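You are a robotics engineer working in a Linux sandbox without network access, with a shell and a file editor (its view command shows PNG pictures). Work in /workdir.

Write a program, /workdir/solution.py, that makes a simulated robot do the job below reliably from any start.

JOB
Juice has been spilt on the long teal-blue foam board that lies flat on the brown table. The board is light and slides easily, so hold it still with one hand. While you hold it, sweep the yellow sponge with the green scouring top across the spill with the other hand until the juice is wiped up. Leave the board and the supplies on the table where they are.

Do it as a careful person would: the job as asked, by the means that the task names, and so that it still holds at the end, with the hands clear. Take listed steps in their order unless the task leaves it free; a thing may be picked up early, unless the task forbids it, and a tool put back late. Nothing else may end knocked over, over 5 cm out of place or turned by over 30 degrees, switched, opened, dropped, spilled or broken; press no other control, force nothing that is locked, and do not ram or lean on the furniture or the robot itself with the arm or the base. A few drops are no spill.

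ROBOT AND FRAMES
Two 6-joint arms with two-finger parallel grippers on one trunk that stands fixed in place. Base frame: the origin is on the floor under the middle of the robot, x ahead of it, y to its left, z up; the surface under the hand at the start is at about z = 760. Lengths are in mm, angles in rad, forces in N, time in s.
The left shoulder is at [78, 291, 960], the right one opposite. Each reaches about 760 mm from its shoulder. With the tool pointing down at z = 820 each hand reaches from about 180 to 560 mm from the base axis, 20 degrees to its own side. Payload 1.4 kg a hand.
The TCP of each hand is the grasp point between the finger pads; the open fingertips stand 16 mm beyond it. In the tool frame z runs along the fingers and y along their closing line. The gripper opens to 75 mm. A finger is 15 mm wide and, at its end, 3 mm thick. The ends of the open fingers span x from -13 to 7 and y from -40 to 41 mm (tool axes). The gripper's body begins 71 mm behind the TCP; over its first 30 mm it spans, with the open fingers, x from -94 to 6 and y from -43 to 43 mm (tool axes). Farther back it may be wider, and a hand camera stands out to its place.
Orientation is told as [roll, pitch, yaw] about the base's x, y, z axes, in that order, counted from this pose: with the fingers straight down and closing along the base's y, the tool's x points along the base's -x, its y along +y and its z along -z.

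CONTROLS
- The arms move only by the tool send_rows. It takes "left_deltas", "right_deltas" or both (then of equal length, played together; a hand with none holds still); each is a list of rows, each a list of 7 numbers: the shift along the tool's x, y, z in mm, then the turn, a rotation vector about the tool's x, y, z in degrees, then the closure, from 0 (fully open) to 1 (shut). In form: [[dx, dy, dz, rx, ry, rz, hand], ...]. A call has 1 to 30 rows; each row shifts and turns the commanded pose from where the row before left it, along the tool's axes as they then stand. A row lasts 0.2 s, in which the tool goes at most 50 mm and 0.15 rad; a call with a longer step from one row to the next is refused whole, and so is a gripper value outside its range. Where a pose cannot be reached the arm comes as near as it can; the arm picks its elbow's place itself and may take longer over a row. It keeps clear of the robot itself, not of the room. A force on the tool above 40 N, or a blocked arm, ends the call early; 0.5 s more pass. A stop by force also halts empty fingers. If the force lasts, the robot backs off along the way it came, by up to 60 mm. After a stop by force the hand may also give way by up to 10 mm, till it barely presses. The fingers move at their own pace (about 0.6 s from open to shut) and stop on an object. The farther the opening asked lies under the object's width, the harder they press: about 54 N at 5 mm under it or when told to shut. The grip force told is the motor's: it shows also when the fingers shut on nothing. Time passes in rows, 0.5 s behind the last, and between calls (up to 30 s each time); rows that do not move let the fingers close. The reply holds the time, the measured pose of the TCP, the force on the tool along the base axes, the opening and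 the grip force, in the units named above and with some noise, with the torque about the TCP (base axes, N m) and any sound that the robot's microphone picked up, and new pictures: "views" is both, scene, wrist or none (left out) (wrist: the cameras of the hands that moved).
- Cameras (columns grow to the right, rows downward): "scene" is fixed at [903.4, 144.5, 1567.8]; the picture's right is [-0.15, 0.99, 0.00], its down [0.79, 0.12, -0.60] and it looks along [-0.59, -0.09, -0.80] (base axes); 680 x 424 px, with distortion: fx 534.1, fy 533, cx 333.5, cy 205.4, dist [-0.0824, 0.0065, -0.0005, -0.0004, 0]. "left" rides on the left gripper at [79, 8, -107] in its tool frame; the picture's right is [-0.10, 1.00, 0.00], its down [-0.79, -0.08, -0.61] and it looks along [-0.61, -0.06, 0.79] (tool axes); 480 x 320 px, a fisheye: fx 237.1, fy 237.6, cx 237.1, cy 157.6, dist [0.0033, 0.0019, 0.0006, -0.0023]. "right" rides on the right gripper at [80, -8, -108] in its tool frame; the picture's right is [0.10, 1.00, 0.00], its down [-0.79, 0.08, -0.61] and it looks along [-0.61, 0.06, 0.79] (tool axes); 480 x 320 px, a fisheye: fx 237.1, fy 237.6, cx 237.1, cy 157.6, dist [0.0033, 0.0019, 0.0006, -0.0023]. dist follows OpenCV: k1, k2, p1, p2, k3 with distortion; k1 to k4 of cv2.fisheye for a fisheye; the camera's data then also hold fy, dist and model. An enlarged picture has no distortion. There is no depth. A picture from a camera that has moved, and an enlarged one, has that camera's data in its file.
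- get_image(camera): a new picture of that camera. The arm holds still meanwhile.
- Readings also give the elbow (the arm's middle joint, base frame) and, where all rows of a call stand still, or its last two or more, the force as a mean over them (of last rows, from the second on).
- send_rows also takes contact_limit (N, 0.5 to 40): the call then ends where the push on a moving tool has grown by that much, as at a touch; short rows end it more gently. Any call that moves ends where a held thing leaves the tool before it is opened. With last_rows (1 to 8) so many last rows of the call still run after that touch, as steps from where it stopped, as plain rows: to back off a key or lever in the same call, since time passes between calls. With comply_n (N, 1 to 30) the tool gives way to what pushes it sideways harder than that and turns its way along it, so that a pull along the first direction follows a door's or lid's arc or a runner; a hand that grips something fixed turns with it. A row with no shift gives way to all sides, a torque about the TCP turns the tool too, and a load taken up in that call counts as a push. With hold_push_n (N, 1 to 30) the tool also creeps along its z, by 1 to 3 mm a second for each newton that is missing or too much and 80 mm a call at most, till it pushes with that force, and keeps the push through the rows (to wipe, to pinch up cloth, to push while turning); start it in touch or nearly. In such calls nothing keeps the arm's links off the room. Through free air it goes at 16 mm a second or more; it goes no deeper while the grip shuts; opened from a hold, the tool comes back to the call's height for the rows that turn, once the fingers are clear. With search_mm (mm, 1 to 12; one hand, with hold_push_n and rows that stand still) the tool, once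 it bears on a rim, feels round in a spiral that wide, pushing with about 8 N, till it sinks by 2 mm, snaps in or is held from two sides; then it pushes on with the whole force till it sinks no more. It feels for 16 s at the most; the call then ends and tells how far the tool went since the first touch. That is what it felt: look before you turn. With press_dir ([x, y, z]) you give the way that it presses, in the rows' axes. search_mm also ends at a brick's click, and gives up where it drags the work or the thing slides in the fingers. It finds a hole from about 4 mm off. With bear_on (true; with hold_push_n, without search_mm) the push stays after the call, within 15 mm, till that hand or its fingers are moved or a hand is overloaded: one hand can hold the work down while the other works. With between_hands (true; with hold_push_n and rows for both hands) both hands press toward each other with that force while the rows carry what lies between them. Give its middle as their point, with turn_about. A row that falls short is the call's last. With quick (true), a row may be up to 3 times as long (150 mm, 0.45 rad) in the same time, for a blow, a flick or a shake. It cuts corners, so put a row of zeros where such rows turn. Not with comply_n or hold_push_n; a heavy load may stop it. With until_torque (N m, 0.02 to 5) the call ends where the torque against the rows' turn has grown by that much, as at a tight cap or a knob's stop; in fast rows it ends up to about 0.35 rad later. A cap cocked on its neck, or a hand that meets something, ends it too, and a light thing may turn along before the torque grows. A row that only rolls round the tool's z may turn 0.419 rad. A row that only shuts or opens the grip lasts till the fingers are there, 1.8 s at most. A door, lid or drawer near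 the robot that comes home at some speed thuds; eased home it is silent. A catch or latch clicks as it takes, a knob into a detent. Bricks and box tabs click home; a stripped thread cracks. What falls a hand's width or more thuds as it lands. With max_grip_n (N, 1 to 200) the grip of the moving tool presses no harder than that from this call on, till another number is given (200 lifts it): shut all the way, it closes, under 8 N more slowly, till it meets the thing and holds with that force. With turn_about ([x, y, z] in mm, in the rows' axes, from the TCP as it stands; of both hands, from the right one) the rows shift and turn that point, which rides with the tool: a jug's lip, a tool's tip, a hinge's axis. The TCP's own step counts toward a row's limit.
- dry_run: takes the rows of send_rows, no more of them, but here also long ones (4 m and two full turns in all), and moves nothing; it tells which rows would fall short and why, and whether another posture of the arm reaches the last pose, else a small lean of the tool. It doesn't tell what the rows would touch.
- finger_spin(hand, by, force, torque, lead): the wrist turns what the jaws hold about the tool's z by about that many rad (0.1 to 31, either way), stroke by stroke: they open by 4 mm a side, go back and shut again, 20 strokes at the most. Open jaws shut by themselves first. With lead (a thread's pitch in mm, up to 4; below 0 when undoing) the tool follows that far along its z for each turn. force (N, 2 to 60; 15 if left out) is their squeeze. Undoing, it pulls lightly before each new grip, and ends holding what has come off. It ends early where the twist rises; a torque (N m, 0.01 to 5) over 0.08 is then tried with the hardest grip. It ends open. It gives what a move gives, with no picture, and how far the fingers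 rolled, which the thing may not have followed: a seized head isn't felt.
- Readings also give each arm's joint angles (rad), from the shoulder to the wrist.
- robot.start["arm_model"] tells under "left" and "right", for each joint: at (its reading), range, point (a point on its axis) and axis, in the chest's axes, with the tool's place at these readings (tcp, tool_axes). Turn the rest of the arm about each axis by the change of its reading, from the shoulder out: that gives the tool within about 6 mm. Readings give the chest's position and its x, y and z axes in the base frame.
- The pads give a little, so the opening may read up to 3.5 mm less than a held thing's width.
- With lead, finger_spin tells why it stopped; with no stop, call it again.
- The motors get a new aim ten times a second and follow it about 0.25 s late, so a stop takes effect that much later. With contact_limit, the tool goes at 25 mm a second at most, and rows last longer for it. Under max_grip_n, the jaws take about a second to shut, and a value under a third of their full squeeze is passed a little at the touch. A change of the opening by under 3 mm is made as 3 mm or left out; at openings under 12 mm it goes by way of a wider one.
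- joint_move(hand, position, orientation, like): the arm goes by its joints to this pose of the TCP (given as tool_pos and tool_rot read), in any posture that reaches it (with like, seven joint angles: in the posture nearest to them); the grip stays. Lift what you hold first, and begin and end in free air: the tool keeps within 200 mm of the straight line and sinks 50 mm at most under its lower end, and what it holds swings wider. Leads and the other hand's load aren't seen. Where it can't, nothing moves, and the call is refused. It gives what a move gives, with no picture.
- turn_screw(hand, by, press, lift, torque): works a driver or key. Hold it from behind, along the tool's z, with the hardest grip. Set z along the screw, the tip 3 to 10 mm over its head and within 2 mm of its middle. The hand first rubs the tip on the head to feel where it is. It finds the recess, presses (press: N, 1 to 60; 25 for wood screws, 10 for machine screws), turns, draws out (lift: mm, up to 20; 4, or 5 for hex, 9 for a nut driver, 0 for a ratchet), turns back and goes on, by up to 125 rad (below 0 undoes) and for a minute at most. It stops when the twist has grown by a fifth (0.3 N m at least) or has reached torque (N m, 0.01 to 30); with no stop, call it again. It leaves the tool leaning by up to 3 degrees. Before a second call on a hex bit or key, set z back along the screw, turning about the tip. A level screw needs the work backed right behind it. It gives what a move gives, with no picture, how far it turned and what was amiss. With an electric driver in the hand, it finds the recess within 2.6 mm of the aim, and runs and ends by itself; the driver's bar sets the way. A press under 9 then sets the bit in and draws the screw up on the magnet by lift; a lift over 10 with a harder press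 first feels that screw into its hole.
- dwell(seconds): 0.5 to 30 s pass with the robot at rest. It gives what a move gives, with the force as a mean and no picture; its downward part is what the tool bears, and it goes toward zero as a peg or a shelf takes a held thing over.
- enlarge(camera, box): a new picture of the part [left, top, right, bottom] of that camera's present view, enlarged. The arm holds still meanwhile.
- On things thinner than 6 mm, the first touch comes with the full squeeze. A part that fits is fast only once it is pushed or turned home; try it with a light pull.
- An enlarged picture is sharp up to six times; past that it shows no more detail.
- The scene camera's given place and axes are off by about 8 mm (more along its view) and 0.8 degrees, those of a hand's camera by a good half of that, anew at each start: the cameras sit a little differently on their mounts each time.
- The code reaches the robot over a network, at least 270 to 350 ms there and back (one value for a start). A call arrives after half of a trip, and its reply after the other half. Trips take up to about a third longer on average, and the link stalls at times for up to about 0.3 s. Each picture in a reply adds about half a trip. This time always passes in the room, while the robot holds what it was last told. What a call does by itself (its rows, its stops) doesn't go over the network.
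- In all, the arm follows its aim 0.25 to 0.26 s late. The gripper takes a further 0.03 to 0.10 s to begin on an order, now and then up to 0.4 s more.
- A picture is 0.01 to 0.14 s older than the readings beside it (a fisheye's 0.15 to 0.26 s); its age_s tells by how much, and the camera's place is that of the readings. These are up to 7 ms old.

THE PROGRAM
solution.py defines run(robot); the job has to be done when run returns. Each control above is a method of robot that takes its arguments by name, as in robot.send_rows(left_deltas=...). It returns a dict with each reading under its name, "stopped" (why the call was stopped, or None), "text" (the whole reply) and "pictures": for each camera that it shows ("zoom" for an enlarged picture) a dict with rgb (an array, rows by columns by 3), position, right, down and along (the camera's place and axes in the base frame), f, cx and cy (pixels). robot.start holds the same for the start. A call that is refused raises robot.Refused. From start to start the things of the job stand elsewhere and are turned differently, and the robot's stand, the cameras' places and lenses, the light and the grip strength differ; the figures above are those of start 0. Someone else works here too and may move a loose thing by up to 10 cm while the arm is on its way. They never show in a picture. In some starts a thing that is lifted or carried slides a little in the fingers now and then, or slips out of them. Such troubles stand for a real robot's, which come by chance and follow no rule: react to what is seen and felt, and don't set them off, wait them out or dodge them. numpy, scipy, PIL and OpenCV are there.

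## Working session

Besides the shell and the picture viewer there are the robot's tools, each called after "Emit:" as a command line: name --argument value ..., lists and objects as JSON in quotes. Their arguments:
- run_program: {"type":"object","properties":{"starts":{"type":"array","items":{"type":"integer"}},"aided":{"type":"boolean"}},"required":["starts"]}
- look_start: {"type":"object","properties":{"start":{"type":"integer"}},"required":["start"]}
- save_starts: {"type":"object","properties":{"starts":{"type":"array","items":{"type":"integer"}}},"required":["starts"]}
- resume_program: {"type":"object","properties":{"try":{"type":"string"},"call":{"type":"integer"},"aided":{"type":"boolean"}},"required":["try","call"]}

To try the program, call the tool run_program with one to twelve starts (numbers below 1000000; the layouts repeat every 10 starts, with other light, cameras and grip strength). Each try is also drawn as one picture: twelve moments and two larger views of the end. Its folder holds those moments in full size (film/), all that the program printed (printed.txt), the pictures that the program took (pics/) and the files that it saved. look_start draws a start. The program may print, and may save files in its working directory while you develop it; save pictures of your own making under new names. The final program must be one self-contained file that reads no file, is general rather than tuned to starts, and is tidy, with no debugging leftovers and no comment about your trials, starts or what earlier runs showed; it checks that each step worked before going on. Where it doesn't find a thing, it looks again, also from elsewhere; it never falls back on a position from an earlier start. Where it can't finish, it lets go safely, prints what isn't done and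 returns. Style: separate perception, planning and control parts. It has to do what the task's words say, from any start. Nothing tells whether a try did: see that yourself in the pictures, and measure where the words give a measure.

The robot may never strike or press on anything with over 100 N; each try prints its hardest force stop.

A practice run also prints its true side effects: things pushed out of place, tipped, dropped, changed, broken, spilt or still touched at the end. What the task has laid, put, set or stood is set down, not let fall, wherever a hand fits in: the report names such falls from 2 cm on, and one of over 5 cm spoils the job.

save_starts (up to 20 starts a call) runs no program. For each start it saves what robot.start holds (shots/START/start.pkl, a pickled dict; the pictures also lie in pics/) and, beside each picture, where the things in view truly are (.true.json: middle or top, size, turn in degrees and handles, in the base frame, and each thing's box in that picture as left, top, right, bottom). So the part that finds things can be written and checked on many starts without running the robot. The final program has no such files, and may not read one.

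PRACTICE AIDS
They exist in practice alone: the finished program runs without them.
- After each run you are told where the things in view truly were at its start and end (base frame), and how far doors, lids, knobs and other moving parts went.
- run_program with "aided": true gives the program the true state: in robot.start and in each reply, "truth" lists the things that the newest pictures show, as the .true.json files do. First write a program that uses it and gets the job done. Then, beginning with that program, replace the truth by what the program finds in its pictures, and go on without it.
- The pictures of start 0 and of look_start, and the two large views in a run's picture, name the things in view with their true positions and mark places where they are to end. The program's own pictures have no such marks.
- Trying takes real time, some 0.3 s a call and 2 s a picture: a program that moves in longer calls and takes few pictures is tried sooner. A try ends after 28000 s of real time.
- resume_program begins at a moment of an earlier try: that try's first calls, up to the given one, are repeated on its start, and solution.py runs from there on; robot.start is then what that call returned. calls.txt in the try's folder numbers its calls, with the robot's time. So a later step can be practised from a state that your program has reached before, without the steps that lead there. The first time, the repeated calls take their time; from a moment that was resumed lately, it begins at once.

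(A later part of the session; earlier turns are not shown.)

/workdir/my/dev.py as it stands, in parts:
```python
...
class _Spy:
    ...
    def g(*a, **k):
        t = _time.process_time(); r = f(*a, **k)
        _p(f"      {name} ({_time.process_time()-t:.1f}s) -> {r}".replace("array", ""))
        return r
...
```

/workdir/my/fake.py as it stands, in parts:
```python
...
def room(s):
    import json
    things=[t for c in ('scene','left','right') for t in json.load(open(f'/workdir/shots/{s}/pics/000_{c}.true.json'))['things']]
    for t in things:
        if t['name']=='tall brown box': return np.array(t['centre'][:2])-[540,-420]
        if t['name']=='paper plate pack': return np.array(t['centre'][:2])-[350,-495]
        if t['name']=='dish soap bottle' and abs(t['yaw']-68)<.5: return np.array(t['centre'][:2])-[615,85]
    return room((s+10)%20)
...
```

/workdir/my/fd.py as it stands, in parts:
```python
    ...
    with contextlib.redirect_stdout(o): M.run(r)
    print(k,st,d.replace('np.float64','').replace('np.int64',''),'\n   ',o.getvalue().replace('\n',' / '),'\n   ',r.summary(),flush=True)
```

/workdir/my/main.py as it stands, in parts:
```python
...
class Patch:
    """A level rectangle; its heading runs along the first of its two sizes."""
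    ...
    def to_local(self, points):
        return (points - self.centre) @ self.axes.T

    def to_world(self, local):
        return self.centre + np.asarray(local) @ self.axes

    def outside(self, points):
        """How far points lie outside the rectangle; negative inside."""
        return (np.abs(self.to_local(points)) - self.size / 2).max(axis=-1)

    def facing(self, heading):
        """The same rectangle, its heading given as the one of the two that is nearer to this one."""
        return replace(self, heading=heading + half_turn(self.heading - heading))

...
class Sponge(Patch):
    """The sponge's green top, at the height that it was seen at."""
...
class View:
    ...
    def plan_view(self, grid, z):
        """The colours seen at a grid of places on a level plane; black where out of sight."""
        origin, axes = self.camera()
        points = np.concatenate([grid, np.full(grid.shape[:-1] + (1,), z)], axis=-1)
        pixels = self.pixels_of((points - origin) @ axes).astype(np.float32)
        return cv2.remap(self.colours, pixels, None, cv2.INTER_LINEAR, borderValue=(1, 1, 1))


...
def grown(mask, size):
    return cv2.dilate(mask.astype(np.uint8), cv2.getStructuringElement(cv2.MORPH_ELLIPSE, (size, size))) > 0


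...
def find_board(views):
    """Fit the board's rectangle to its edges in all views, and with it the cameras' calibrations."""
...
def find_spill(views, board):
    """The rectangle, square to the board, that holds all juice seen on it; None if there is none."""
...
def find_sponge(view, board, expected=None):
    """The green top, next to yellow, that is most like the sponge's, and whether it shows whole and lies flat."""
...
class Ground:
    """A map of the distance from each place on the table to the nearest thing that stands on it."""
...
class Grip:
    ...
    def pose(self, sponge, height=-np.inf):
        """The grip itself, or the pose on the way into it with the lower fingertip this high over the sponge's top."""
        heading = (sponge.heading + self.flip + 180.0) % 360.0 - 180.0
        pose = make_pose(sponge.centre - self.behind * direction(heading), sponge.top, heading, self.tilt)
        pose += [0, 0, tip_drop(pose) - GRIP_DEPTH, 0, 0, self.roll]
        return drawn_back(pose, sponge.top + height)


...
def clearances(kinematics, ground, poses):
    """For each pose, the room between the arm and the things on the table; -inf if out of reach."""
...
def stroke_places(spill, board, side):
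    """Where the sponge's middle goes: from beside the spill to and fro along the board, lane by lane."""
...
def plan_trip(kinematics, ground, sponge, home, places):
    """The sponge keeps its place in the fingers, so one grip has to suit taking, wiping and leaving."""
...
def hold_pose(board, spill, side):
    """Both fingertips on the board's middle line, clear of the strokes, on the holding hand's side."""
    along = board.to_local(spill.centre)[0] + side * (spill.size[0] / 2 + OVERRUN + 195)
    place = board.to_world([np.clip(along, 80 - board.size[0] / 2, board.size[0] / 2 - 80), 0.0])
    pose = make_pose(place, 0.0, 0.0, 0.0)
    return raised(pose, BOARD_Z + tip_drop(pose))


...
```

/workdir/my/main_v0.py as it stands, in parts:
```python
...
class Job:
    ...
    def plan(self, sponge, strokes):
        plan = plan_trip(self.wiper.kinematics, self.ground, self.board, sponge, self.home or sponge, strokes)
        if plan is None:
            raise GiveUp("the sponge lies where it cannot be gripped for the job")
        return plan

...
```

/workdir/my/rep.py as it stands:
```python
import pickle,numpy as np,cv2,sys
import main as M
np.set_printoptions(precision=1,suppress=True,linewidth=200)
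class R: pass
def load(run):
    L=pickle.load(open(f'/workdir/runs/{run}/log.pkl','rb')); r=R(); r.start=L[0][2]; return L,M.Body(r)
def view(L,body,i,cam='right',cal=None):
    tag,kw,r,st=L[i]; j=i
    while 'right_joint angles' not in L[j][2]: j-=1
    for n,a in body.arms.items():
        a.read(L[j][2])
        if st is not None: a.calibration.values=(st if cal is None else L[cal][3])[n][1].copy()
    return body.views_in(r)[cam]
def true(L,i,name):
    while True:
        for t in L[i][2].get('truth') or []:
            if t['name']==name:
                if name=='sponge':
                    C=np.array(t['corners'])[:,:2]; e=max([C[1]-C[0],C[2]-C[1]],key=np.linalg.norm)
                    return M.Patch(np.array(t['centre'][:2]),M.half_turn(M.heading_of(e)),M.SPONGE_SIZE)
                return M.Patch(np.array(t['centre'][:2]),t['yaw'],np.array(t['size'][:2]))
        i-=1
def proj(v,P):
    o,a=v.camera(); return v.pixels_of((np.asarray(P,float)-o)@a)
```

View /workdir/my/a.png

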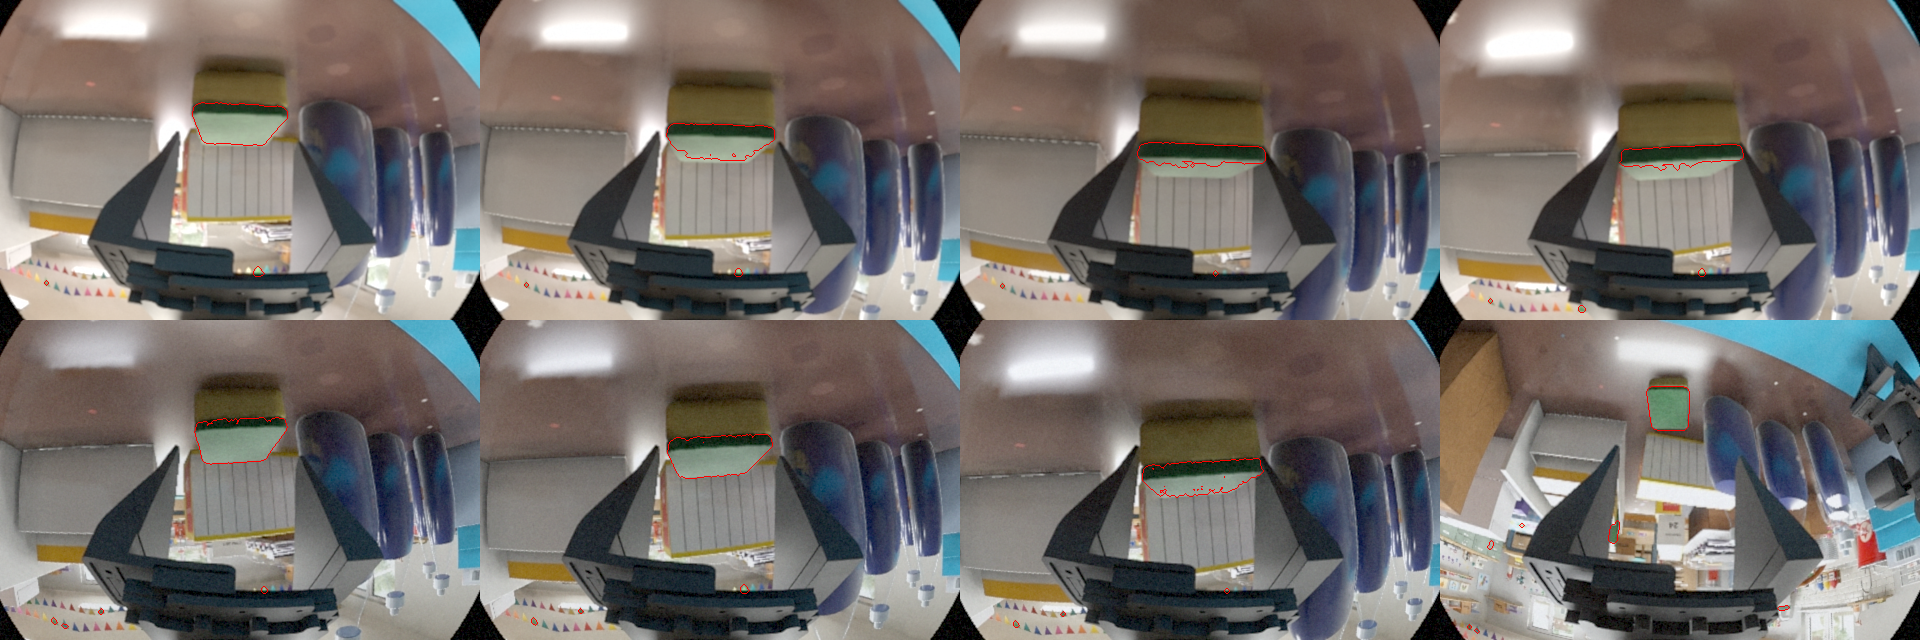

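```bash
cd /workdir; grep "find_board\|look_for\|plan_trip" runs/008_start10/trace.txt | sed 's/np.float64//g; s/take_sponge\///' | cut -c1-150; cat > my/c18.py <<'E'
from rep import *
import glob
for run in sorted(glob.glob('/workdir/runs/008*')):
    L,b=load(run.split('/')[-1]); last=None
    for i,(tag,kw,r,st) in enumerate(L):
        if st is None: continue
        c=st['right'][1]
        if last is None or abs(c-last).max()>1e-9: print(run[-7:],i,tag[:18].ljust(18),c[:3],np.degrees(c[3:6]),np.degrees(c[6:]))
        last=c
L,b=load('008_start10'); y=None
for i,(tag,kw,r,st) in enumerate(L):
    for t in r.get('truth') or []:
        if t['name']=='dish soap bottle' and abs(t['centre'][1]-35)<20 and t['yaw']!=y: y=t['yaw']; print(i,tag,t['centre'],y,st and st['right'][0])
E
python3 my/c18.py
```

```text
      find_board (0.2s) -> Patch(centre=([374.1,  86. ]), heading=(83.23043766739893), size=([599.2, 219.6]))
      find_board (0.3s) -> Patch(centre=([373.6,  89.9]), heading=(82.99801704352502), size=([599.2, 220.1]))
  5   13.2 look_for_sponge  r n12 goal[ 438.4  -81.2 1015.     2.2   25.     0. ] meas[ 437.7  -80.6 1017.6    2.4   25.4    0.4] F[-4.2 -2.9 -3.6] ga
      find_board (0.5s) -> Patch(centre=([363.4,  90.3]), heading=(81.73534278648063), size=([600.4, 221.6]))
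      plan_trip (0.3s) -> Plan(take=Grip(flip=0.0, tilt=42, roll=5, behind=22.5), wipe_heading=(36.504141421333244), leave=Grip(flip=0.0, tilt=42, rol
 12   31.9 look_for_sponge  r n10 goal[ 455.   -68.3 1015.     2.9   25.     0. ] meas[ 455.8  -67.2 1015.9    2.8   25.     0. ] F[-3.6 -4.9 -3.2] ga
      find_board (0.9s) -> Patch(centre=([361.3,  87.4]), heading=(80.62256543284913), size=([600.4, 222.2]))
      plan_trip (0.4s) -> Plan(take=Grip(flip=0.0, tilt=42, roll=9, behind=22.5), wipe_heading=(36.74566926617429), leave=Grip(flip=0.0, tilt=42, roll
 19   50.8 look_for_sponge  r n 9 goal[ 450.   -53.  1015.     4.9   25.     0. ] meas[ 449.4  -49.3 1012.5    4.7   25.2    0.1] F[2.  0.4 0.1] gap 7
      find_board (0.5s) -> Patch(centre=([366.8,  90. ]), heading=(82.10522885774043), size=([600.2, 221.6]))
      plan_trip (0.4s) -> Plan(take=Grip(flip=0.0, tilt=42, roll=9, behind=22.5), wipe_heading=(36.24675528208857), leave=Grip(flip=0.0, tilt=42, roll
 26   69.5 look_for_sponge  r n11 goal[ 433.5  -77.1 1015.     2.9   25.     0. ] meas[ 434.5  -77.9 1011.4    3.    24.5   -0.2] F[-4.  -3.4 -3.6] ga
      find_board (0.5s) -> Patch(centre=([364.4,  90.9]), heading=(81.70190978912802), size=([600.2, 221.6]))
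      plan_trip (0.4s) -> Plan(take=Grip(flip=0.0, tilt=42, roll=5, behind=22.5), wipe_heading=(36.450104678781436), leave=Grip(flip=0.0, tilt=42, rol
 33   87.9 look_for_sponge  r n 9 goal[ 461.3  -64.7 1015.     3.    25.     0. ] meas[ 459.5  -63.6 1010.8    2.8   23.9   -0.3] F[-3.6 -3.5 -2.4] ga
      find_board (0.6s) -> Patch(centre=([365.2,  90.3]), heading=(81.86761779719693), size=([600.4, 221.9]))
      plan_trip (0.3s) -> Plan(take=Grip(flip=0.0, tilt=42, roll=5, behind=22.5), wipe_heading=(36.3652261749924), leave=Grip(flip=0.0, tilt=42, roll=
 40  106.5 look_for_sponge  r n11 goal[ 430.7  -77.8 1015.     3.    25.     0. ] meas[ 429.9  -77.2 1016.8    2.9   25.    -0.2] F[-0.6 -3.2 -3.3] ga
      find_board (0.4s) -> Patch(centre=([364.2,  90.4]), heading=(81.75995406759023), size=([600.3, 221.6]))
      plan_trip (0.3s) -> Plan(take=Grip(flip=0.0, tilt=42, roll=5, behind=22.5), wipe_heading=(36.45427573082175), leave=Grip(flip=0.0, tilt=42, roll
 47  125.1 look_for_sponge  r n10 goal[ 456.9  -68.  1015.     2.9   25.     0. ] meas[ 456.5  -67.1 1016.7    2.8   25.3    0.2] F[-5.2 -3.1 -3.1] ga
      find_board (0.5s) -> Patch(centre=([363.8,  90.2]), heading=(81.72699884741107), size=([600.5, 221.9]))
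      plan_trip (0.3s) -> Plan(take=Grip(flip=0.0, tilt=42, roll=0, behind=22.5), wipe_heading=(36.468261457738265), leave=Grip(flip=0.0, tilt=42, rol
 55  145.7 look_for_sponge  r n12 goal[ 426.2  -76.3 1015.     3.4   25.     0. ] meas[ 426.5  -75.5 1013.3    3.1   24.7   -0. ] F[-4.3 -4.  -3. ] ga
      find_board (0.4s) -> Patch(centre=([364.2,  90.6]), heading=(81.7421839348918), size=([600.3, 221.5]))
      plan_trip (0.3s) -> Plan(take=Grip(flip=0.0, tilt=42, roll=5, behind=22.5), wipe_heading=(36.462155440701316), leave=Grip(flip=0.0, tilt=42, rol
 62  164.6 look_for_sponge  r n10 goal[ 456.1  -66.5 1015.     3.1   25.     0. ] meas[ 456.3  -64.6 1013.6    3.3   24.9   -0.1] F[-4.3 -3.  -2.4] ga
      find_board (0.7s) -> Patch(centre=([365.8,  90.3]), heading=(81.87859423470526), size=([600.3, 221.8]))
      plan_trip (0.4s) -> Plan(take=Grip(flip=0.0, tilt=42, roll=5, behind=22.5), wipe_heading=(36.33547187953435), leave=Grip(flip=0.0, tilt=42, roll
 70  184.8 look_for_sponge  r n 9 goal[ 458.2  -66.4 1015.     3.    25.     0. ] meas[ 459.2  -65.2 1013.5    3.    24.4   -0.1] F[-5.3 -5.3 -3. ] ga
      find_board (0.8s) -> Patch(centre=([360.1,  87.6]), heading=(80.37045249121225), size=([600.4, 222.4]))
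      plan_trip (0.3s) -> Plan(take=Grip(flip=0.0, tilt=42, roll=0, behind=22.5), wipe_heading=(36.85454893736314), leave=Grip(flip=0.0, tilt=42, roll
_start0 1 survey             [-0.8  1.   0.8] [ 0.   0.  -0.1] [-0.2  0.2 -0.1 -0.2  0.6 -2.8]
_start0 2 hold_board         [-0.4 -0.1  0.4] [ 0.   0.1 -0. ] [-0.4  0.1 -0.  -0.3  0.9 -2.9]
_start0 6 take_sponge        [ 0.   0.2 -4.5] [ 0.3 -0.1 -0. ] [-0.2  0.4 -0.8  1.8 -0.6 -2.1]
_start0 20                    [-0.3  0.3  0.1] [ 0.   0.  -0.1] [ 0.1  0.1  0.   0.3  0.6 -3.2]
start10 1 survey             [-0.4  0.4 -1.2] [ 0.  -0.  -0.1] [ 0.2 -0.3 -0.   1.3  0.4 -2.4]
start10 2 hold_board         [-1.   0.1 -1. ] [ 0.  -0.  -0.1] [ 0.1 -0.2  0.1  1.   0.6 -2.3]
start10 6 take_sponge        [-0.7  0.8 -4.8] [ 0.3 -0.1 -0. ] [ 0.3  0.  -0.6  2.9 -1.1 -1.2]
start10 13 take_sponge        [-1.1  2.4 -3. ] [0.5 0.  0.1] [ 1.5 -0.2 -1.2  1.6 -3.   1.3]
start10 20 take_sponge        [-0.8  0.6 -4.7] [ 0.2 -0.1 -0. ] [ 0.3  0.2 -0.7  2.4 -0.5 -1.4]
start10 27 take_sponge        [-0.8  0.8 -4.8] [ 0.3 -0.1 -0. ] [ 0.4 -0.  -0.5  2.6 -0.9 -0.9]
start10 34 take_sponge        [-0.7  0.5 -5. ] [ 0.2 -0.1 -0. ] [ 0.4  0.2 -0.9  2.8 -0.8 -1.2]
start10 41 take_sponge        [-0.7  0.8 -5.1] [ 0.3 -0.1 -0. ] [ 0.4  0.  -0.6  2.7 -1.  -1.1]
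start10 48 take_sponge        [-0.7  0.8 -5.4] [ 0.2 -0.1 -0. ] [ 0.4  0.2 -0.9  3.  -1.  -1.1]
start10 56 take_sponge        [-0.8  0.8 -5. ] [ 0.3 -0.1 -0. ] [ 0.4  0.  -0.5  2.6 -1.  -1.1]
start10 63 take_sponge        [-0.7  0.5 -4.9] [ 0.2 -0.1 -0. ] [ 0.4  0.1 -0.8  2.6 -0.7 -1.1]
start10 71 take_sponge        [-1.1  2.3 -3.3] [ 0.5 -0.   0.2] [ 1.6 -0.2 -1.2  1.9 -3.1  1.5]
start11 1 survey             [-0.4  0.  -0.7] [ 0.  0. -0.] [-0.  -0.1  0.2  0.9 -0.  -0.9]
start11 2 hold_board         [ 0.1 -0.1 -0.4] [ 0.1 -0.  -0. ] [ 0.1  0.1  0.6  1.1  0.5 -0.6]
start11 6 take_sponge        [ 0.  -0.8 -2.6] [ 0.1  0.  -0. ] [-0.1  0.1  0.6  1.7 -0.4 -0.8]
start11 20                    [ 0.1  0.6 -0.4] [ 0.1 -0.  -0.1] [ 0.4  0.1  0.5  1.6  0.3 -0.9]
start12 1 survey             [ 1.4  1.  -0.7] [-0.1 -0.  -0.2] [ 0.9 -0.3 -1.  -0.3  1.4 -2.6]
start12 2 hold_board         [ 3.3  1.5 -0.7] [-0.   0.1 -0.1] [ 0.7 -0.6 -0.9  0.2  1.6 -2.1]
start12 6 take_sponge        [ 3.5  1.5 -3.1] [ 0.1  0.  -0.2] [ 0.1 -0.8 -0.4  1.1  0.6 -2.8]
start12 21                    [ 3.2  1.8 -0.8] [ 0.   0.1 -0.1] [ 0.7 -0.7 -0.6  1.   1.1 -2.1]
start13 1 survey             [-1.2  0.1 -0.8] [0.1 0.  0.1] [-0.4 -0.3  0.2  1.1 -1.1 -0.4]
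start13 2 hold_board         [-2.9 -0.4 -1.1] [ 0.  -0.   0.1] [-0.6 -0.2  0.4  1.2 -1.1 -0.3]
start13 6 take_sponge        [-3.5  2.1 -3. ] [0.1 0.1 0.3] [-1.  -0.1  0.3  3.6 -2.8 -0.2]
start13 21                    [-2.7  0.6 -0.5] [ 0.1 -0.1 -0. ] [ 0.2 -0.1  0.3  1.2 -0.5  0. ]
start14 1 survey             [-1.1  0.1  0.2] [0.1 0.  0.1] [-0.5  0.1  0.4  0.5 -1.2 -0.1]
start14 2 hold_board         [-3.2 -0.6  0.3] [ 0.  -0.1  0. ] [-0.1  0.2  0.5  0.1 -0.8  0.4]
start14 6 take_sponge        [-3.   0.  -3.3] [ 0.1 -0.2  0. ] [-0.7  0.4 -0.1  2.1 -2.4 -0.6]
start14 20                    [-3.2 -0.2 -0.4] [ 0.  -0.1  0. ] [ 0.1  0.1  0.5  0.9 -1.3  0.2]
start15 1 survey             [-0.5 -0.  -0.1] [ 0.  -0.  -0.1] [ 0.1  0.1  0.4  0.8  1.3 -2.2]
start15 2 hold_board         [ 1.9 -0.3 -0.3] [ 0.1  0.1 -0.1] [-0.1  0.1  0.5  0.9  1.3 -2.1]
start15 6 take_sponge        [ 2.1 -1.2 -3.4] [ 0.2  0.  -0.1] [-0.   0.1  0.5  1.6  0.9 -1.9]
start15 20                    [ 1.9 -0.2 -0.4] [ 0.1  0.1 -0.1] [-0.1  0.1  0.6  1.1  1.1 -2.3]
start16 1 survey             [-0.2 -0.   0.3] [-0.  0. -0.] [ 0.  -0.1 -0.2 -0.7  0.3 -1. ]
start16 2 hold_board         [-1.4 -1.   0.7] [-0. -0.  0.] [-0.4  0.2  0.1 -1.1 -0.  -1.3]
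start16 6 take_sponge        [-1.5 -1.2 -0. ] [-0.  0.  0.] [-0.3  0.3 -0.  -0.7 -0.7 -0.9]
start16 22                    [-1.3 -0.7  0.8] [-0. -0. -0.] [-0.1  0.3  0.  -1.1  0.2 -1.6]
start17 1 survey             [-0.4  0.3 -0.1] [-0. -0. -0.] [-0.1 -0.1 -0.2  0.1  0.4 -0.4]
start17 2 hold_board         [ 3.8  0.1 -0.1] [0.  0.2 0. ] [-0.1 -0.1 -0.1  0.1  0.4 -0.1]
start17 6 take_sponge        [ 3.5  1.5 -1.2] [0.  0.3 0.1] [-0.3  0.  -0.6  1.2 -0.7 -0. ]
start17 20                    [ 3.7  0.2 -0.1] [0.  0.2 0. ] [-0.2 -0.1 -0.1  0.2  0.5 -0.1]
start18 1 survey             [-0.3 -0.1 -0.2] [-0.   0.   0.1] [-0.2 -0.3 -0.4 -0.5 -0.9  0.5]
start18 2 hold_board         [-2.1 -0.4 -0. ] [-0.1 -0.1  0. ] [-0.  -0.2 -0.2 -0.7 -1.2  0.7]
start18 6 take_sponge        [-2.2 -0.1  0.8] [-0.1  0.   0.1] [ 0.  -0.1 -0.3 -0.7 -1.1  0.7]
start18 20                    [-2.  -0.3  0.2] [-0.1 -0.1  0. ] [-0.  -0.1 -0.3 -0.8 -1.   0.8]
start19 1 survey             [-0.3  0.1 -1.2] [-0.1 -0.  -0.1] [ 0.3 -0.5 -0.4  0.5  1.6 -2.4]
start19 2 hold_board         [-0.5  0.5 -0.8] [ 0.  -0.1 -0.1] [ 0.2 -0.4 -0.4  0.4  1.9 -2.3]
start19 6 take_sponge        [-0.3  0.3 -3.1] [ 0.  -0.2 -0.2] [ 0.3 -0.1 -0.7  1.2  1.5 -2.5]
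start19 21                    [-0.5  0.9 -0.1] [ 0.  -0.1 -0.1] [ 0.1 -0.2 -0.4  0.2  1.9 -2.4]
_start7 1 survey             [ 0.4 -0.2 -1.4] [-0. -0. -0.] [ 0.3 -0.3 -0.2  0.9  0.3  0.1]
_start7 2 hold_board         [ 4.8  0.4 -1.7] [0.  0.2 0. ] [-0.1 -0.7 -0.2  1.5  0.8  0.4]
_start7 6 take_sponge        [ 4.6  2.1 -3.4] [0.  0.2 0.1] [-0.3 -0.6 -0.6  3.3 -0.1  0.5]
_start7 20                    [ 4.8  0.9 -1.2] [0.  0.2 0. ] [ 0.1 -0.5 -0.1  1.5  0.7  0.7]
0 start [615.0, 35.0, 889.0] 68.0 None
53 take_sponge/line_up [619.0, 36.0, 889.0] 73.0 [580.3 -70.6 789.2   7.   42.    0. ]
74 take_sponge/line_up [624.0, 35.0, 889.0] 80.0 [569.1 -47.8 809.3   8.5  42.    0. ]
```

```bash
cd /workdir; cat > my/c19.py <<'E'
from rep import *
import glob,fake
class TG:
    def __init__(s,obst): s.obst=obst
    def room_at(s,P):
        return np.min([np.linalg.norm(np.maximum(np.abs(pt.to_local(P[...,:2]))-pt.size/2,0),axis=-1)+np.minimum(pt.outside(P[...,:2]),0) for pt,_,_ in s.obst],axis=0)
gs=[]
for run in sorted(glob.glob('/workdir/runs/008*')):
    s=int(run.split('start')[-1]); L,b=load(run.split('/')[-1]); k=b.arms['right'].kinematics
    off=fake.room(s); tg=TG([(M.Patch(np.array(c)+off,y,np.array(z[:2],float)),0,0) for c,y,z,col in fake.OBST]); S=true(L,0,'sponge'); S=M.Sponge(S.centre,S.heading,S.size)
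    st=[view(L,b,0,c,cal=2) for c in ('scene','left','right')]; v1=view(L,b,1,cal=2); B=M.find_board([view(L,b,1,c,cal=2) for c in ('scene','left','right')])
    spill=M.find_spill([v1],B); pl=M.stroke_places(spill,B,-1); hold=M.hold_pose(B,spill,1); earlier=st+[v1]
    for i,(tag,kw,r,_) in enumerate(L):
        if tag.endswith('look_for_sponge') and r['pictures'] and i<50:
            v=view(L,b,i,cal=2); G=M.Ground(v,earlier,B,hold); earlier.append(v); sp,w=M.find_sponge(v,B); plan=M.plan_trip(k,G,sp,None,pl); g=plan.take
            print(s,i,w,'err',sp.centre-S.centre,f'top {sp.top:.0f}',g,'map',M.clearances(k,G,g.pose(sp)[None]),'true',M.clearances(k,tg,g.pose(S.facing(sp.heading))[None]))
            if s in (10,14,19,0,16) and (i<10 or i>38):
                im=np.clip(v.plan_view(G.CORNER+4*np.stack(np.meshgrid(np.arange(210),np.arange(350),indexing='ij'),-1),760)*1.5,0,255).astype(np.uint8)
                im=cv2.resize(im,None,fx=4,fy=4); t=cv2.resize((G.distance<0).astype(np.uint8),None,fx=4,fy=4,interpolation=0)>0; im[M.grown(t,3)&~t]=(255,0,0)
                for P in [o[0] for o in tg.obst]+[S]:
                    C=P.to_world(np.array([[1,1],[1,-1],[-1,-1],[-1,1]])*P.size/2)+sp.centre-S.centre
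                    cv2.polylines(im,[((C-G.CORNER)+2)[:,::-1].astype(np.int32)],True,(255,255,0))
                c=(sp.centre-G.CORNER).astype(int); gs.append(im[c[0]-200:c[0]+160,c[1]-200:c[1]+200])
while len(gs)%4: gs.append(0*gs[0])
cv2.imwrite('my/a.png',np.vstack([np.hstack(gs[i:i+4]) for i in range(0,len(gs),4)])[...,::-1])
E
python3 my/c19.py | sed 's/np.float64//g'
```

```text
0 5 True err [15.3  -6.67] top 802 Grip(flip=0.0, tilt=42, roll=9, behind=22.5) map [15.96] true [15.42]
10 5 True err [ 9.08 -3.05] top 798 Grip(flip=0.0, tilt=42, roll=5, behind=22.5) map [18.38] true [8.79]
10 12 True err [7.52 1.03] top 799 Grip(flip=0.0, tilt=42, roll=9, behind=22.5) map [9.59] true [15.42]
10 19 True err [7.31 1.11] top 799 Grip(flip=0.0, tilt=42, roll=9, behind=22.5) map [9.59] true [15.42]
10 26 True err [8.56 0.45] top 799 Grip(flip=0.0, tilt=42, roll=5, behind=22.5) map [15.19] true [8.79]
10 33 True err [ 7.81 -0.77] top 799 Grip(flip=0.0, tilt=42, roll=0, behind=22.5) map [3.99] true [0.78]
10 40 True err [8.85 0.49] top 799 Grip(flip=0.0, tilt=42, roll=5, behind=22.5) map [17.6] true [8.79]
10 47 True err [ 8.32 -1.87] top 799 Grip(flip=0.0, tilt=42, roll=9, behind=22.5) map [15.19] true [15.42]
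11 5 True err [-6.57 -4.92] top 796 Grip(flip=0.0, tilt=34, roll=-5, behind=8.5) map [23.98] true [18.96]
12 5 True err [ 9.71 -2.16] top 795 Grip(flip=0.0, tilt=34, roll=0, behind=8.5) map [64.79] true [77.04]
13 5 True err [ 6.1  -7.29] top 794 Grip(flip=0.0, tilt=34, roll=0, behind=8.5) map [24.] true [35.45]
14 5 True err [ 4.75 -0.09] top 799 Grip(flip=0.0, tilt=34, roll=9, behind=8.5) map [16.79] true [8.14]
15 5 True err [ 0.99 -6.79] top 797 Grip(flip=0.0, tilt=30, roll=0, behind=7.5) map [39.] true [54.9]
16 5 True err [ 6.29 -6.49] top 792 Grip(flip=0.0, tilt=34, roll=0, behind=8.5) map [25.58] true [20.81]
17 5 True err [-0.15 -5.88] top 796 Grip(flip=0.0, tilt=24, roll=0, behind=6.0) map [31.94] true [25.68]
18 5 True err [-0.93  2.73] top 793 Grip(flip=0.0, tilt=30, roll=0, behind=7.5) map [41.58] true [65.2]
19 5 True err [  6.39 -10.46] top 797 Grip(flip=0.0, tilt=42, roll=5, behind=22.5) map [18.38] true [9.28]
7 5 True err [ 9.14 -4.04] top 793 Grip(flip=0.0, tilt=30, roll=-5, behind=7.5) map [35.14] true [32.08]
```

View /workdir/my/a.png

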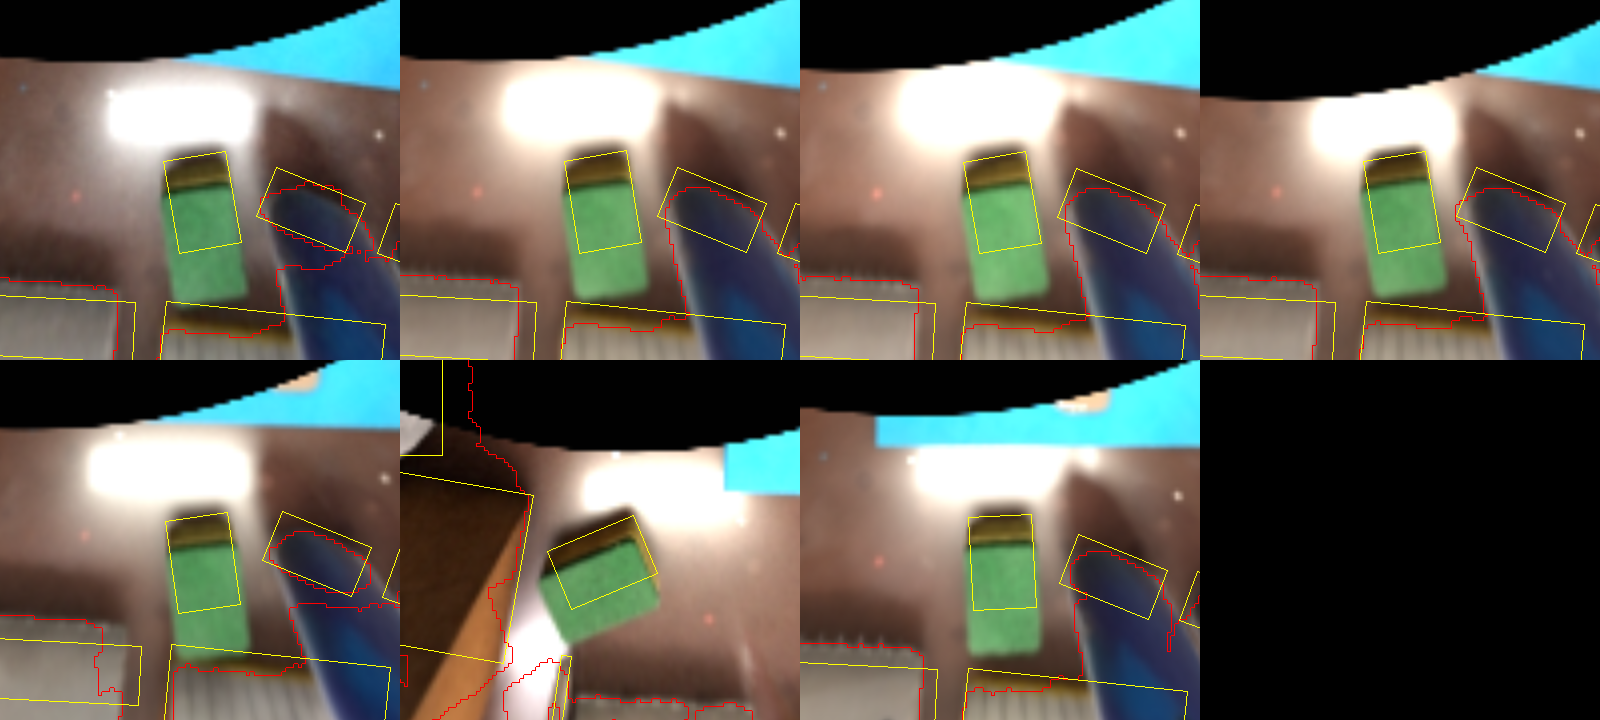

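```bash
cd /workdir; cat > my/c20.py <<'E'
from rep import *
import glob,pickle
for s in range(20):
    st=pickle.load(open(f'/workdir/shots/{s}/start.pkl','rb')); o=[]
    for c in ('right','left'):
        im=st['pictures'][c]['rgb'].astype(float).reshape(-1,3); m=(np.ptp(im,axis=1)<.25*im.max(1))&(im.max(1)>70)&(im.max(1)<235)
        p=im[m]; o.append(f"{c} n{m.sum():6d} R/G {np.median(p[:,0]/p[:,1]):.2f} B/G {np.median(p[:,2]/p[:,1]):.2f} green {np.median((2*p[:,1]-p[:,0]-p[:,2])/p[:,1]):+.3f}")
    print(s,*o)
E
python3 my/c20.py; grep -h "line_up\|find_sponge" runs/008_start1[3469]/trace.txt | sed 's/np.float64//g; s/size=(\[93., 63.\]), //; s/take_sponge\///; s/find_sponge (0..s) -> (Sponge//' | cut -c1-150 | awk '{print}' | sed -E 's/([0-9]\.[0-9])[0-9]{5,}/\1/g'
```

```text
0 right n 20730 R/G 1.01 B/G 0.98 green -0.009 left n 21983 R/G 1.01 B/G 0.96 green +0.014
1 right n 29014 R/G 1.04 B/G 0.95 green +0.011 left n 23470 R/G 1.04 B/G 0.94 green +0.013
2 right n 27704 R/G 1.02 B/G 0.96 green +0.019 left n 19586 R/G 1.04 B/G 0.97 green -0.006
3 right n 25143 R/G 1.04 B/G 0.95 green +0.004 left n 15440 R/G 1.01 B/G 0.98 green +0.000
4 right n 24984 R/G 1.05 B/G 0.98 green -0.039 left n 18462 R/G 1.05 B/G 0.96 green +0.000
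5 right n 21501 R/G 1.07 B/G 0.93 green +0.000 left n 22681 R/G 1.05 B/G 0.93 green +0.023
6 right n 19788 R/G 1.06 B/G 0.92 green +0.019 left n 28444 R/G 1.04 B/G 0.92 green +0.038
7 right n 23550 R/G 1.04 B/G 0.95 green +0.005 left n 22314 R/G 1.03 B/G 0.94 green +0.021
8 right n 23550 R/G 1.04 B/G 0.96 green -0.011 left n 21279 R/G 1.03 B/G 0.97 green -0.004
9 right n 21591 R/G 1.04 B/G 0.95 green +0.000 left n 17790 R/G 1.03 B/G 0.97 green +0.007
10 right n 22536 R/G 1.05 B/G 0.95 green +0.000 left n 23578 R/G 1.03 B/G 0.95 green +0.000
11 right n 29370 R/G 1.01 B/G 0.96 green +0.022 left n 20462 R/G 1.07 B/G 0.94 green +0.000
12 right n 24109 R/G 1.01 B/G 0.96 green +0.020 left n 21283 R/G 1.03 B/G 0.96 green +0.012
13 right n 24349 R/G 1.03 B/G 0.95 green +0.018 left n 18614 R/G 1.08 B/G 0.94 green -0.019
14 right n 19216 R/G 1.03 B/G 0.97 green -0.008 left n 20792 R/G 1.02 B/G 0.96 green +0.021
15 right n 20135 R/G 1.04 B/G 0.94 green +0.012 left n 20562 R/G 1.07 B/G 0.95 green -0.015
16 right n 23612 R/G 1.07 B/G 0.94 green -0.013 left n 25027 R/G 1.04 B/G 0.95 green +0.010
17 right n 26086 R/G 0.99 B/G 0.98 green +0.012 left n 20878 R/G 1.02 B/G 0.97 green +0.011
18 right n 19287 R/G 1.04 B/G 0.95 green +0.008 left n  4924 R/G 1.11 B/G 0.93 green -0.032
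19 right n 18282 R/G 1.03 B/G 0.95 green +0.010 left n 12438 R/G 1.00 B/G 1.00 green +0.005
      (centre=([ 528.2, -225.5]), heading=(-55.9), top=(793.7)), np.True_)
      find_sponge (0.1s) -> (None, False)
      (centre=([ 522.3, -230.6]), heading=(-39.8), top=(792.2)), np.False_)
      (centre=([ 505.6, -230.9]), heading=(-55.9), top=(790.7)), np.True_)
  7   21.2 line_up          r n 3 goal[ 482.  -196.   846.1  -55.9   30.     0. ] meas[ 480.6 -196.1  842.6  -55.9   29.7   -0.4] F[-5.  -1.9 -0.4] ga
      (centre=([ 508.5, -233.3]), heading=(-56.2), top=(793.9)), np.True_)
  8   23.5 line_up          r n 6 goal[ 495.4 -213.7  817.3  -56.2   30.     0. ] meas[ 494.5 -214.6  817.3  -56.2   30.2   -0.2] F[ 0.3 -0.2  1.5] ga
      (centre=([ 509.7, -234. ]), heading=(-55.9), top=(793.2)), np.True_)
  9   25.2 line_up          r n 3 goal[ 496.4 -214.4  816.6  -56.    30.     0. ] meas[ 496.3 -215.1  815.9  -56.2   30.     0. ] F[-5.2 -1.7  0.1] ga
      (centre=([ 509.8, -233.8]), heading=(-55.9), top=(793.3)), np.True_)
 10   27.1 line_up          r n 4 goal[ 501.7 -221.9  800.7  -55.9   30.     0. ] meas[ 502.1 -222.1  800.5  -56.    30.    -0.1] F[-1.   0.2  1.4] ga
      (centre=([ 510. , -234.2]), heading=(-55.9), top=(792.6)), np.True_)
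 11   29.0 line_up          r n 4 goal[ 505.8 -228.   788.   -56.    30.     0. ] meas[ 506.  -227.1  789.9  -55.9   30.     0.1] F[0.4 0.3 2.2] gap 7
      (centre=([ 509.9, -233.3]), heading=(-56.0), top=(792.5)), np.True_)
      (centre=([ 510.7, -232.3]), heading=(-56.6), top=(795.1)), np.True_)
      (centre=([624.8, -24.2]), heading=(7.1), top=(794.7)), np.True_)
      (centre=([624.4, -26.6]), heading=(8.1), top=(796.7)), np.True_)
      (centre=([627. ,   5.3]), heading=(-16.6), top=(793.2)), np.False_)
      (centre=([611.5, -32.2]), heading=(7.0), top=(796.9)), np.True_)
  7   19.1 line_up          r n 3 goal[551.6 -50.1 857.7   7.   38.    9. ] meas[551.4 -52.5 856.7   6.6  37.6   8.6] F[-0.6  1.3  1.5] gap 74.9 gf 0.
      (centre=([611.8, -29.1]), heading=(6.8), top=(794.3)), np.True_)
  8   21.5 line_up          r n 7 goal[576.4 -38.7 823.2   6.8  38.    9. ] meas[577.5 -37.5 825.3   7.2  38.2   9.2] F[-6.9 -2.1  1.4] gap 74.9 gf 0.
      (centre=([613.3, -27.7]), heading=(6.9), top=(793.2)), np.True_)
  9   23.6 line_up          r n 5 goal[590.1 -33.4 806.1   7.   38.    9. ] meas[590.  -34.6 805.9   7.   38.2   8.9] F[-5.9 -3.6  1. ] gap 74.9 gf 0.
      (centre=([614.1, -27.7]), heading=(6.6), top=(792.6)), np.True_)
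 10   25.7 line_up          r n 5 goal[604.7 -28.8 787.5   6.7  38.    9. ] meas[605.  -27.1 787.9   6.7  38.1   9.2] F[-7.  -3.2  0.8] gap 74.9 gf 0.
      (centre=([613. , -27.6]), heading=(6.7), top=(793.0)), np.True_)
      (centre=([610.8, -23.8]), heading=(7.4), top=(794.7)), np.True_)
      (centre=([ 497.9, -207.4]), heading=(-66.6), top=(794.8)), np.True_)
      (centre=([ 460.3, -254.1]), heading=(45.5), top=(794.2)), np.False_)
      (centre=([ 496.2, -206.9]), heading=(-66.6), top=(793.2)), np.True_)
      (centre=([ 489.1, -207.3]), heading=(-67.7), top=(791.3)), np.True_)
  7   21.7 line_up          r n 3 goal[ 470.6 -162.   846.5  -67.7   34.     0. ] meas[ 469.2 -156.9  841.5  -67.4   33.6   -0.5] F[-4.7 -3.   0.5] ga
      (centre=([ 487.8, -204.5]), heading=(-67.4), top=(794.0)), np.True_)
  8   24.0 line_up          r n 6 goal[ 477.3 -179.2  817.3  -67.4   34.     0. ] meas[ 478.2 -181.4  818.3  -67.7   34.    -0.1] F[-0.1  0.1  1.6] ga
      (centre=([ 488.6, -204.6]), heading=(-67.5), top=(793.5)), np.True_)
  9   25.9 line_up          r n 4 goal[ 482.2 -189.3  800.7  -67.5   34.     0. ] meas[ 480.9 -188.7  797.5  -67.4   34.    -0.1] F[0.5 0.9 1. ] gap 7
      (centre=([ 489.1, -204.8]), heading=(-67.6), top=(792.7)), np.True_)
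 10   27.8 line_up          r n 4 goal[ 485.9 -196.9  787.9  -67.7   34.     0. ] meas[ 485.3 -196.3  790.2  -67.8   34.     0.1] F[0.2 0.9 1.1] gap 7
      (centre=([ 488.7, -204.9]), heading=(-67.7), top=(792.7)), np.True_)
      (centre=([ 491.3, -203.4]), heading=(-68.0), top=(794.2)), np.True_)
      (centre=([653.5, -77.9]), heading=(3.2), top=(795.6)), np.True_)
      (centre=([653.8, -77.4]), heading=(2.6), top=(795.0)), np.True_)
      (centre=([667.3, -28.5]), heading=(-21.0), top=(793.9)), np.False_)
      (centre=([648. , -86.4]), heading=(2.9), top=(796.0)), np.True_)
  7   18.4 line_up          r n 3 goal[568.6 -96.1 853.9   3.   42.    5. ] meas[568.6 -95.  854.7   3.1  41.8   5. ] F[-0.4 -0.1  1.6] gap 74.9 gf 0.
      (centre=([651.3, -81.8]), heading=(1.9), top=(793.3)), np.True_)
  8   20.8 line_up          r n 7 goal[600.6 -86.3 819.2   2.   42.    5. ] meas[602.3 -85.6 821.1   2.   42.6   5. ] F[-4.9 -2.1  1. ] gap 74.9 gf 0.
      (centre=([653.4, -81. ]), heading=(1.9), top=(792.9)), np.True_)
  9   22.9 line_up          r n 5 goal[617.2 -83.6 802.9   2.   42.    5. ] meas[617.3 -86.5 803.5   1.6  42.1   5.1] F[-5.5 -1.6  1.5] gap 74.9 gf 0.
      (centre=([654.4, -79.3]), heading=(2.0), top=(792.7)), np.True_)
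 10   24.5 line_up          r n 3 goal[618.1 -81.9 802.6   2.1  42.    5. ] meas[617.8 -81.4 801.8   2.1  42.    5. ] F[-4.7 -3.   1.3] gap 74.9 gf 0.
      (centre=([652.4, -76.5]), heading=(1.6), top=(792.6)), np.True_)
 11   26.3 line_up          r n 4 goal[629.9 -77.1 787.3   1.6  42.    5. ] meas[630.1 -75.5 788.2   1.7  42.    5.1] F[-6.1 -1.3  0.5] gap 74.9 gf 0.
      (centre=([651. , -76.2]), heading=(2.7), top=(792.9)), np.True_)
      (centre=([653.1, -77.3]), heading=(2.3), top=(793.5)), np.True_)
```

```bash
cd /workdir; ls; ls my; wc -l my/main.py; cat my/mk.sh; cat my/dev.py
```

```text
my
pics
runs
shots
solution.py
start0
a.png
b.png
c1.py
c10.py
c11.py
c12.py
c13.py
c14.py
c15.py
c16.py
c17.py
c18.py
c19.py
c2.py
c20.py
c3.py
c4.py
c5.py
c6.py
c7.py
c8.py
c9.py
cam.py
dev.py
e1.py
e2.py
e3.py
fake.py
fd.py
ft.py
kin.py
lib0.py
main.py
main_v0.py
main_v1.py
main_v2.py
main_v2pre.py
mk.sh
rep.py
scenes0.png
scenes10.png
sheet.py
tab.py
wr.png
zs.py
1088 my/main.py
#!/bin/bash
# usage: mk.sh [stop_at]
cd /workdir
cat my/main.py my/dev.py > solution.py
if [ -n "$1" ]; then sed -i "s/^STOP_AT = None/STOP_AT = \"$1\"/" solution.py; fi
python3 -c "import ast;ast.parse(open('solution.py').read())"


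# ============================ development wrapper ============================
import pickle, traceback, sys, time as _time
np.set_printoptions(precision=1, suppress=True, linewidth=200)
_LOG = []
_T = open("trace.txt", "w")
def _p(*a):
    print(*a, file=_T); _T.flush()
class _Stop(BaseException):
    pass
class _Spy:
    def __init__(s, robot):
        s._r = robot; s.start = robot.start; s.Refused = robot.Refused; s.job = None; s.n = 0
        _LOG.append(("start", {}, robot.start, None))
    def __getattr__(s, name):
        f = getattr(s._r, name)
        def call(**kw):
            tag = "/".join(fr.name for fr in traceback.extract_stack()[:-1] if hasattr(Job, fr.name) and fr.name != "do")
            r = f(**kw); s.n += 1
            st = None
            if s.job is not None:
                st = {n: (a.pose.copy(), a.calibration.values.copy(), a.command) for n, a in s.job.body.arms.items()}
            _LOG.append((tag, kw, r, st))
            if name == "send_rows":
                for n, a in s.job.body.arms.items():
                    if n + "_deltas" in kw:
                        j = a.joints; a.joints = np.array(r[f"{n}_joint angles"])[a.kinematics.moving]; m = a.measured(); a.joints = j
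                        _p(f"{s.n:3d} {r['clock']:6.1f} {tag:28s} {n[0]} n{len(kw[n+'_deltas']):2d} goal{a.pose} meas{m} F{np.array(r[n+'_ft_force'])} gap {r[n+'_finger_gap']} gf {r[n+'_grip_force']} hold {r.get('left_still pressing with')} {r['stopped'] or ''}")
            return r
        return call
def _trace(name):
    f = globals()[name]
    def g(*a, **k):
        t = _time.process_time(); r = f(*a, **k)
        _p(f"      {name} ({_time.process_time()-t:.1f}s) -> {r}".replace("array", ""))
        return r
    globals()[name] = g
for _n in ("find_board", "find_spill", "find_sponge", "plan_trip", "fingertip_column"):
    _trace(_n)
def _zoom(spy, cam, view, P, w):
    o, ax = view.camera(); u, v = view.pixels_of((np.r_[P, BOARD_Z] - o) @ ax); H, W = view.colours.shape[:2]
    spy.enlarge(camera=cam, box=[int(max(0, u - w)), int(max(0, v - w * .62)), int(min(W, u + w)), int(min(H, v + w * .62))])
STOP_AT = None
def run(robot):
    spy = _Spy(robot)
    job = spy.job = Job(spy)
    if STOP_AT:
        def stop(*a, **k): raise _Stop()
        setattr(job, STOP_AT, stop)
    try:
        try:
            job.do()
            print("The juice is wiped up and the sponge is back in its place.")
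        except GiveUp as reason:
            print(f"Not done: {reason}.")
        if job.spot is not None:
            _zoom(spy, "right", job.table_views[-1], job.spot.centre, 110)
            _zoom(spy, "scene", job.survey_views[[v.joints is None for v in job.survey_views].index(True)], job.spot.centre, 70)
        job.clear_hands()
    except _Stop:
        pass
    except Exception:
        traceback.print_exc(file=sys.stdout)
    pickle.dump(_LOG, open("log.pkl", "wb"))
```

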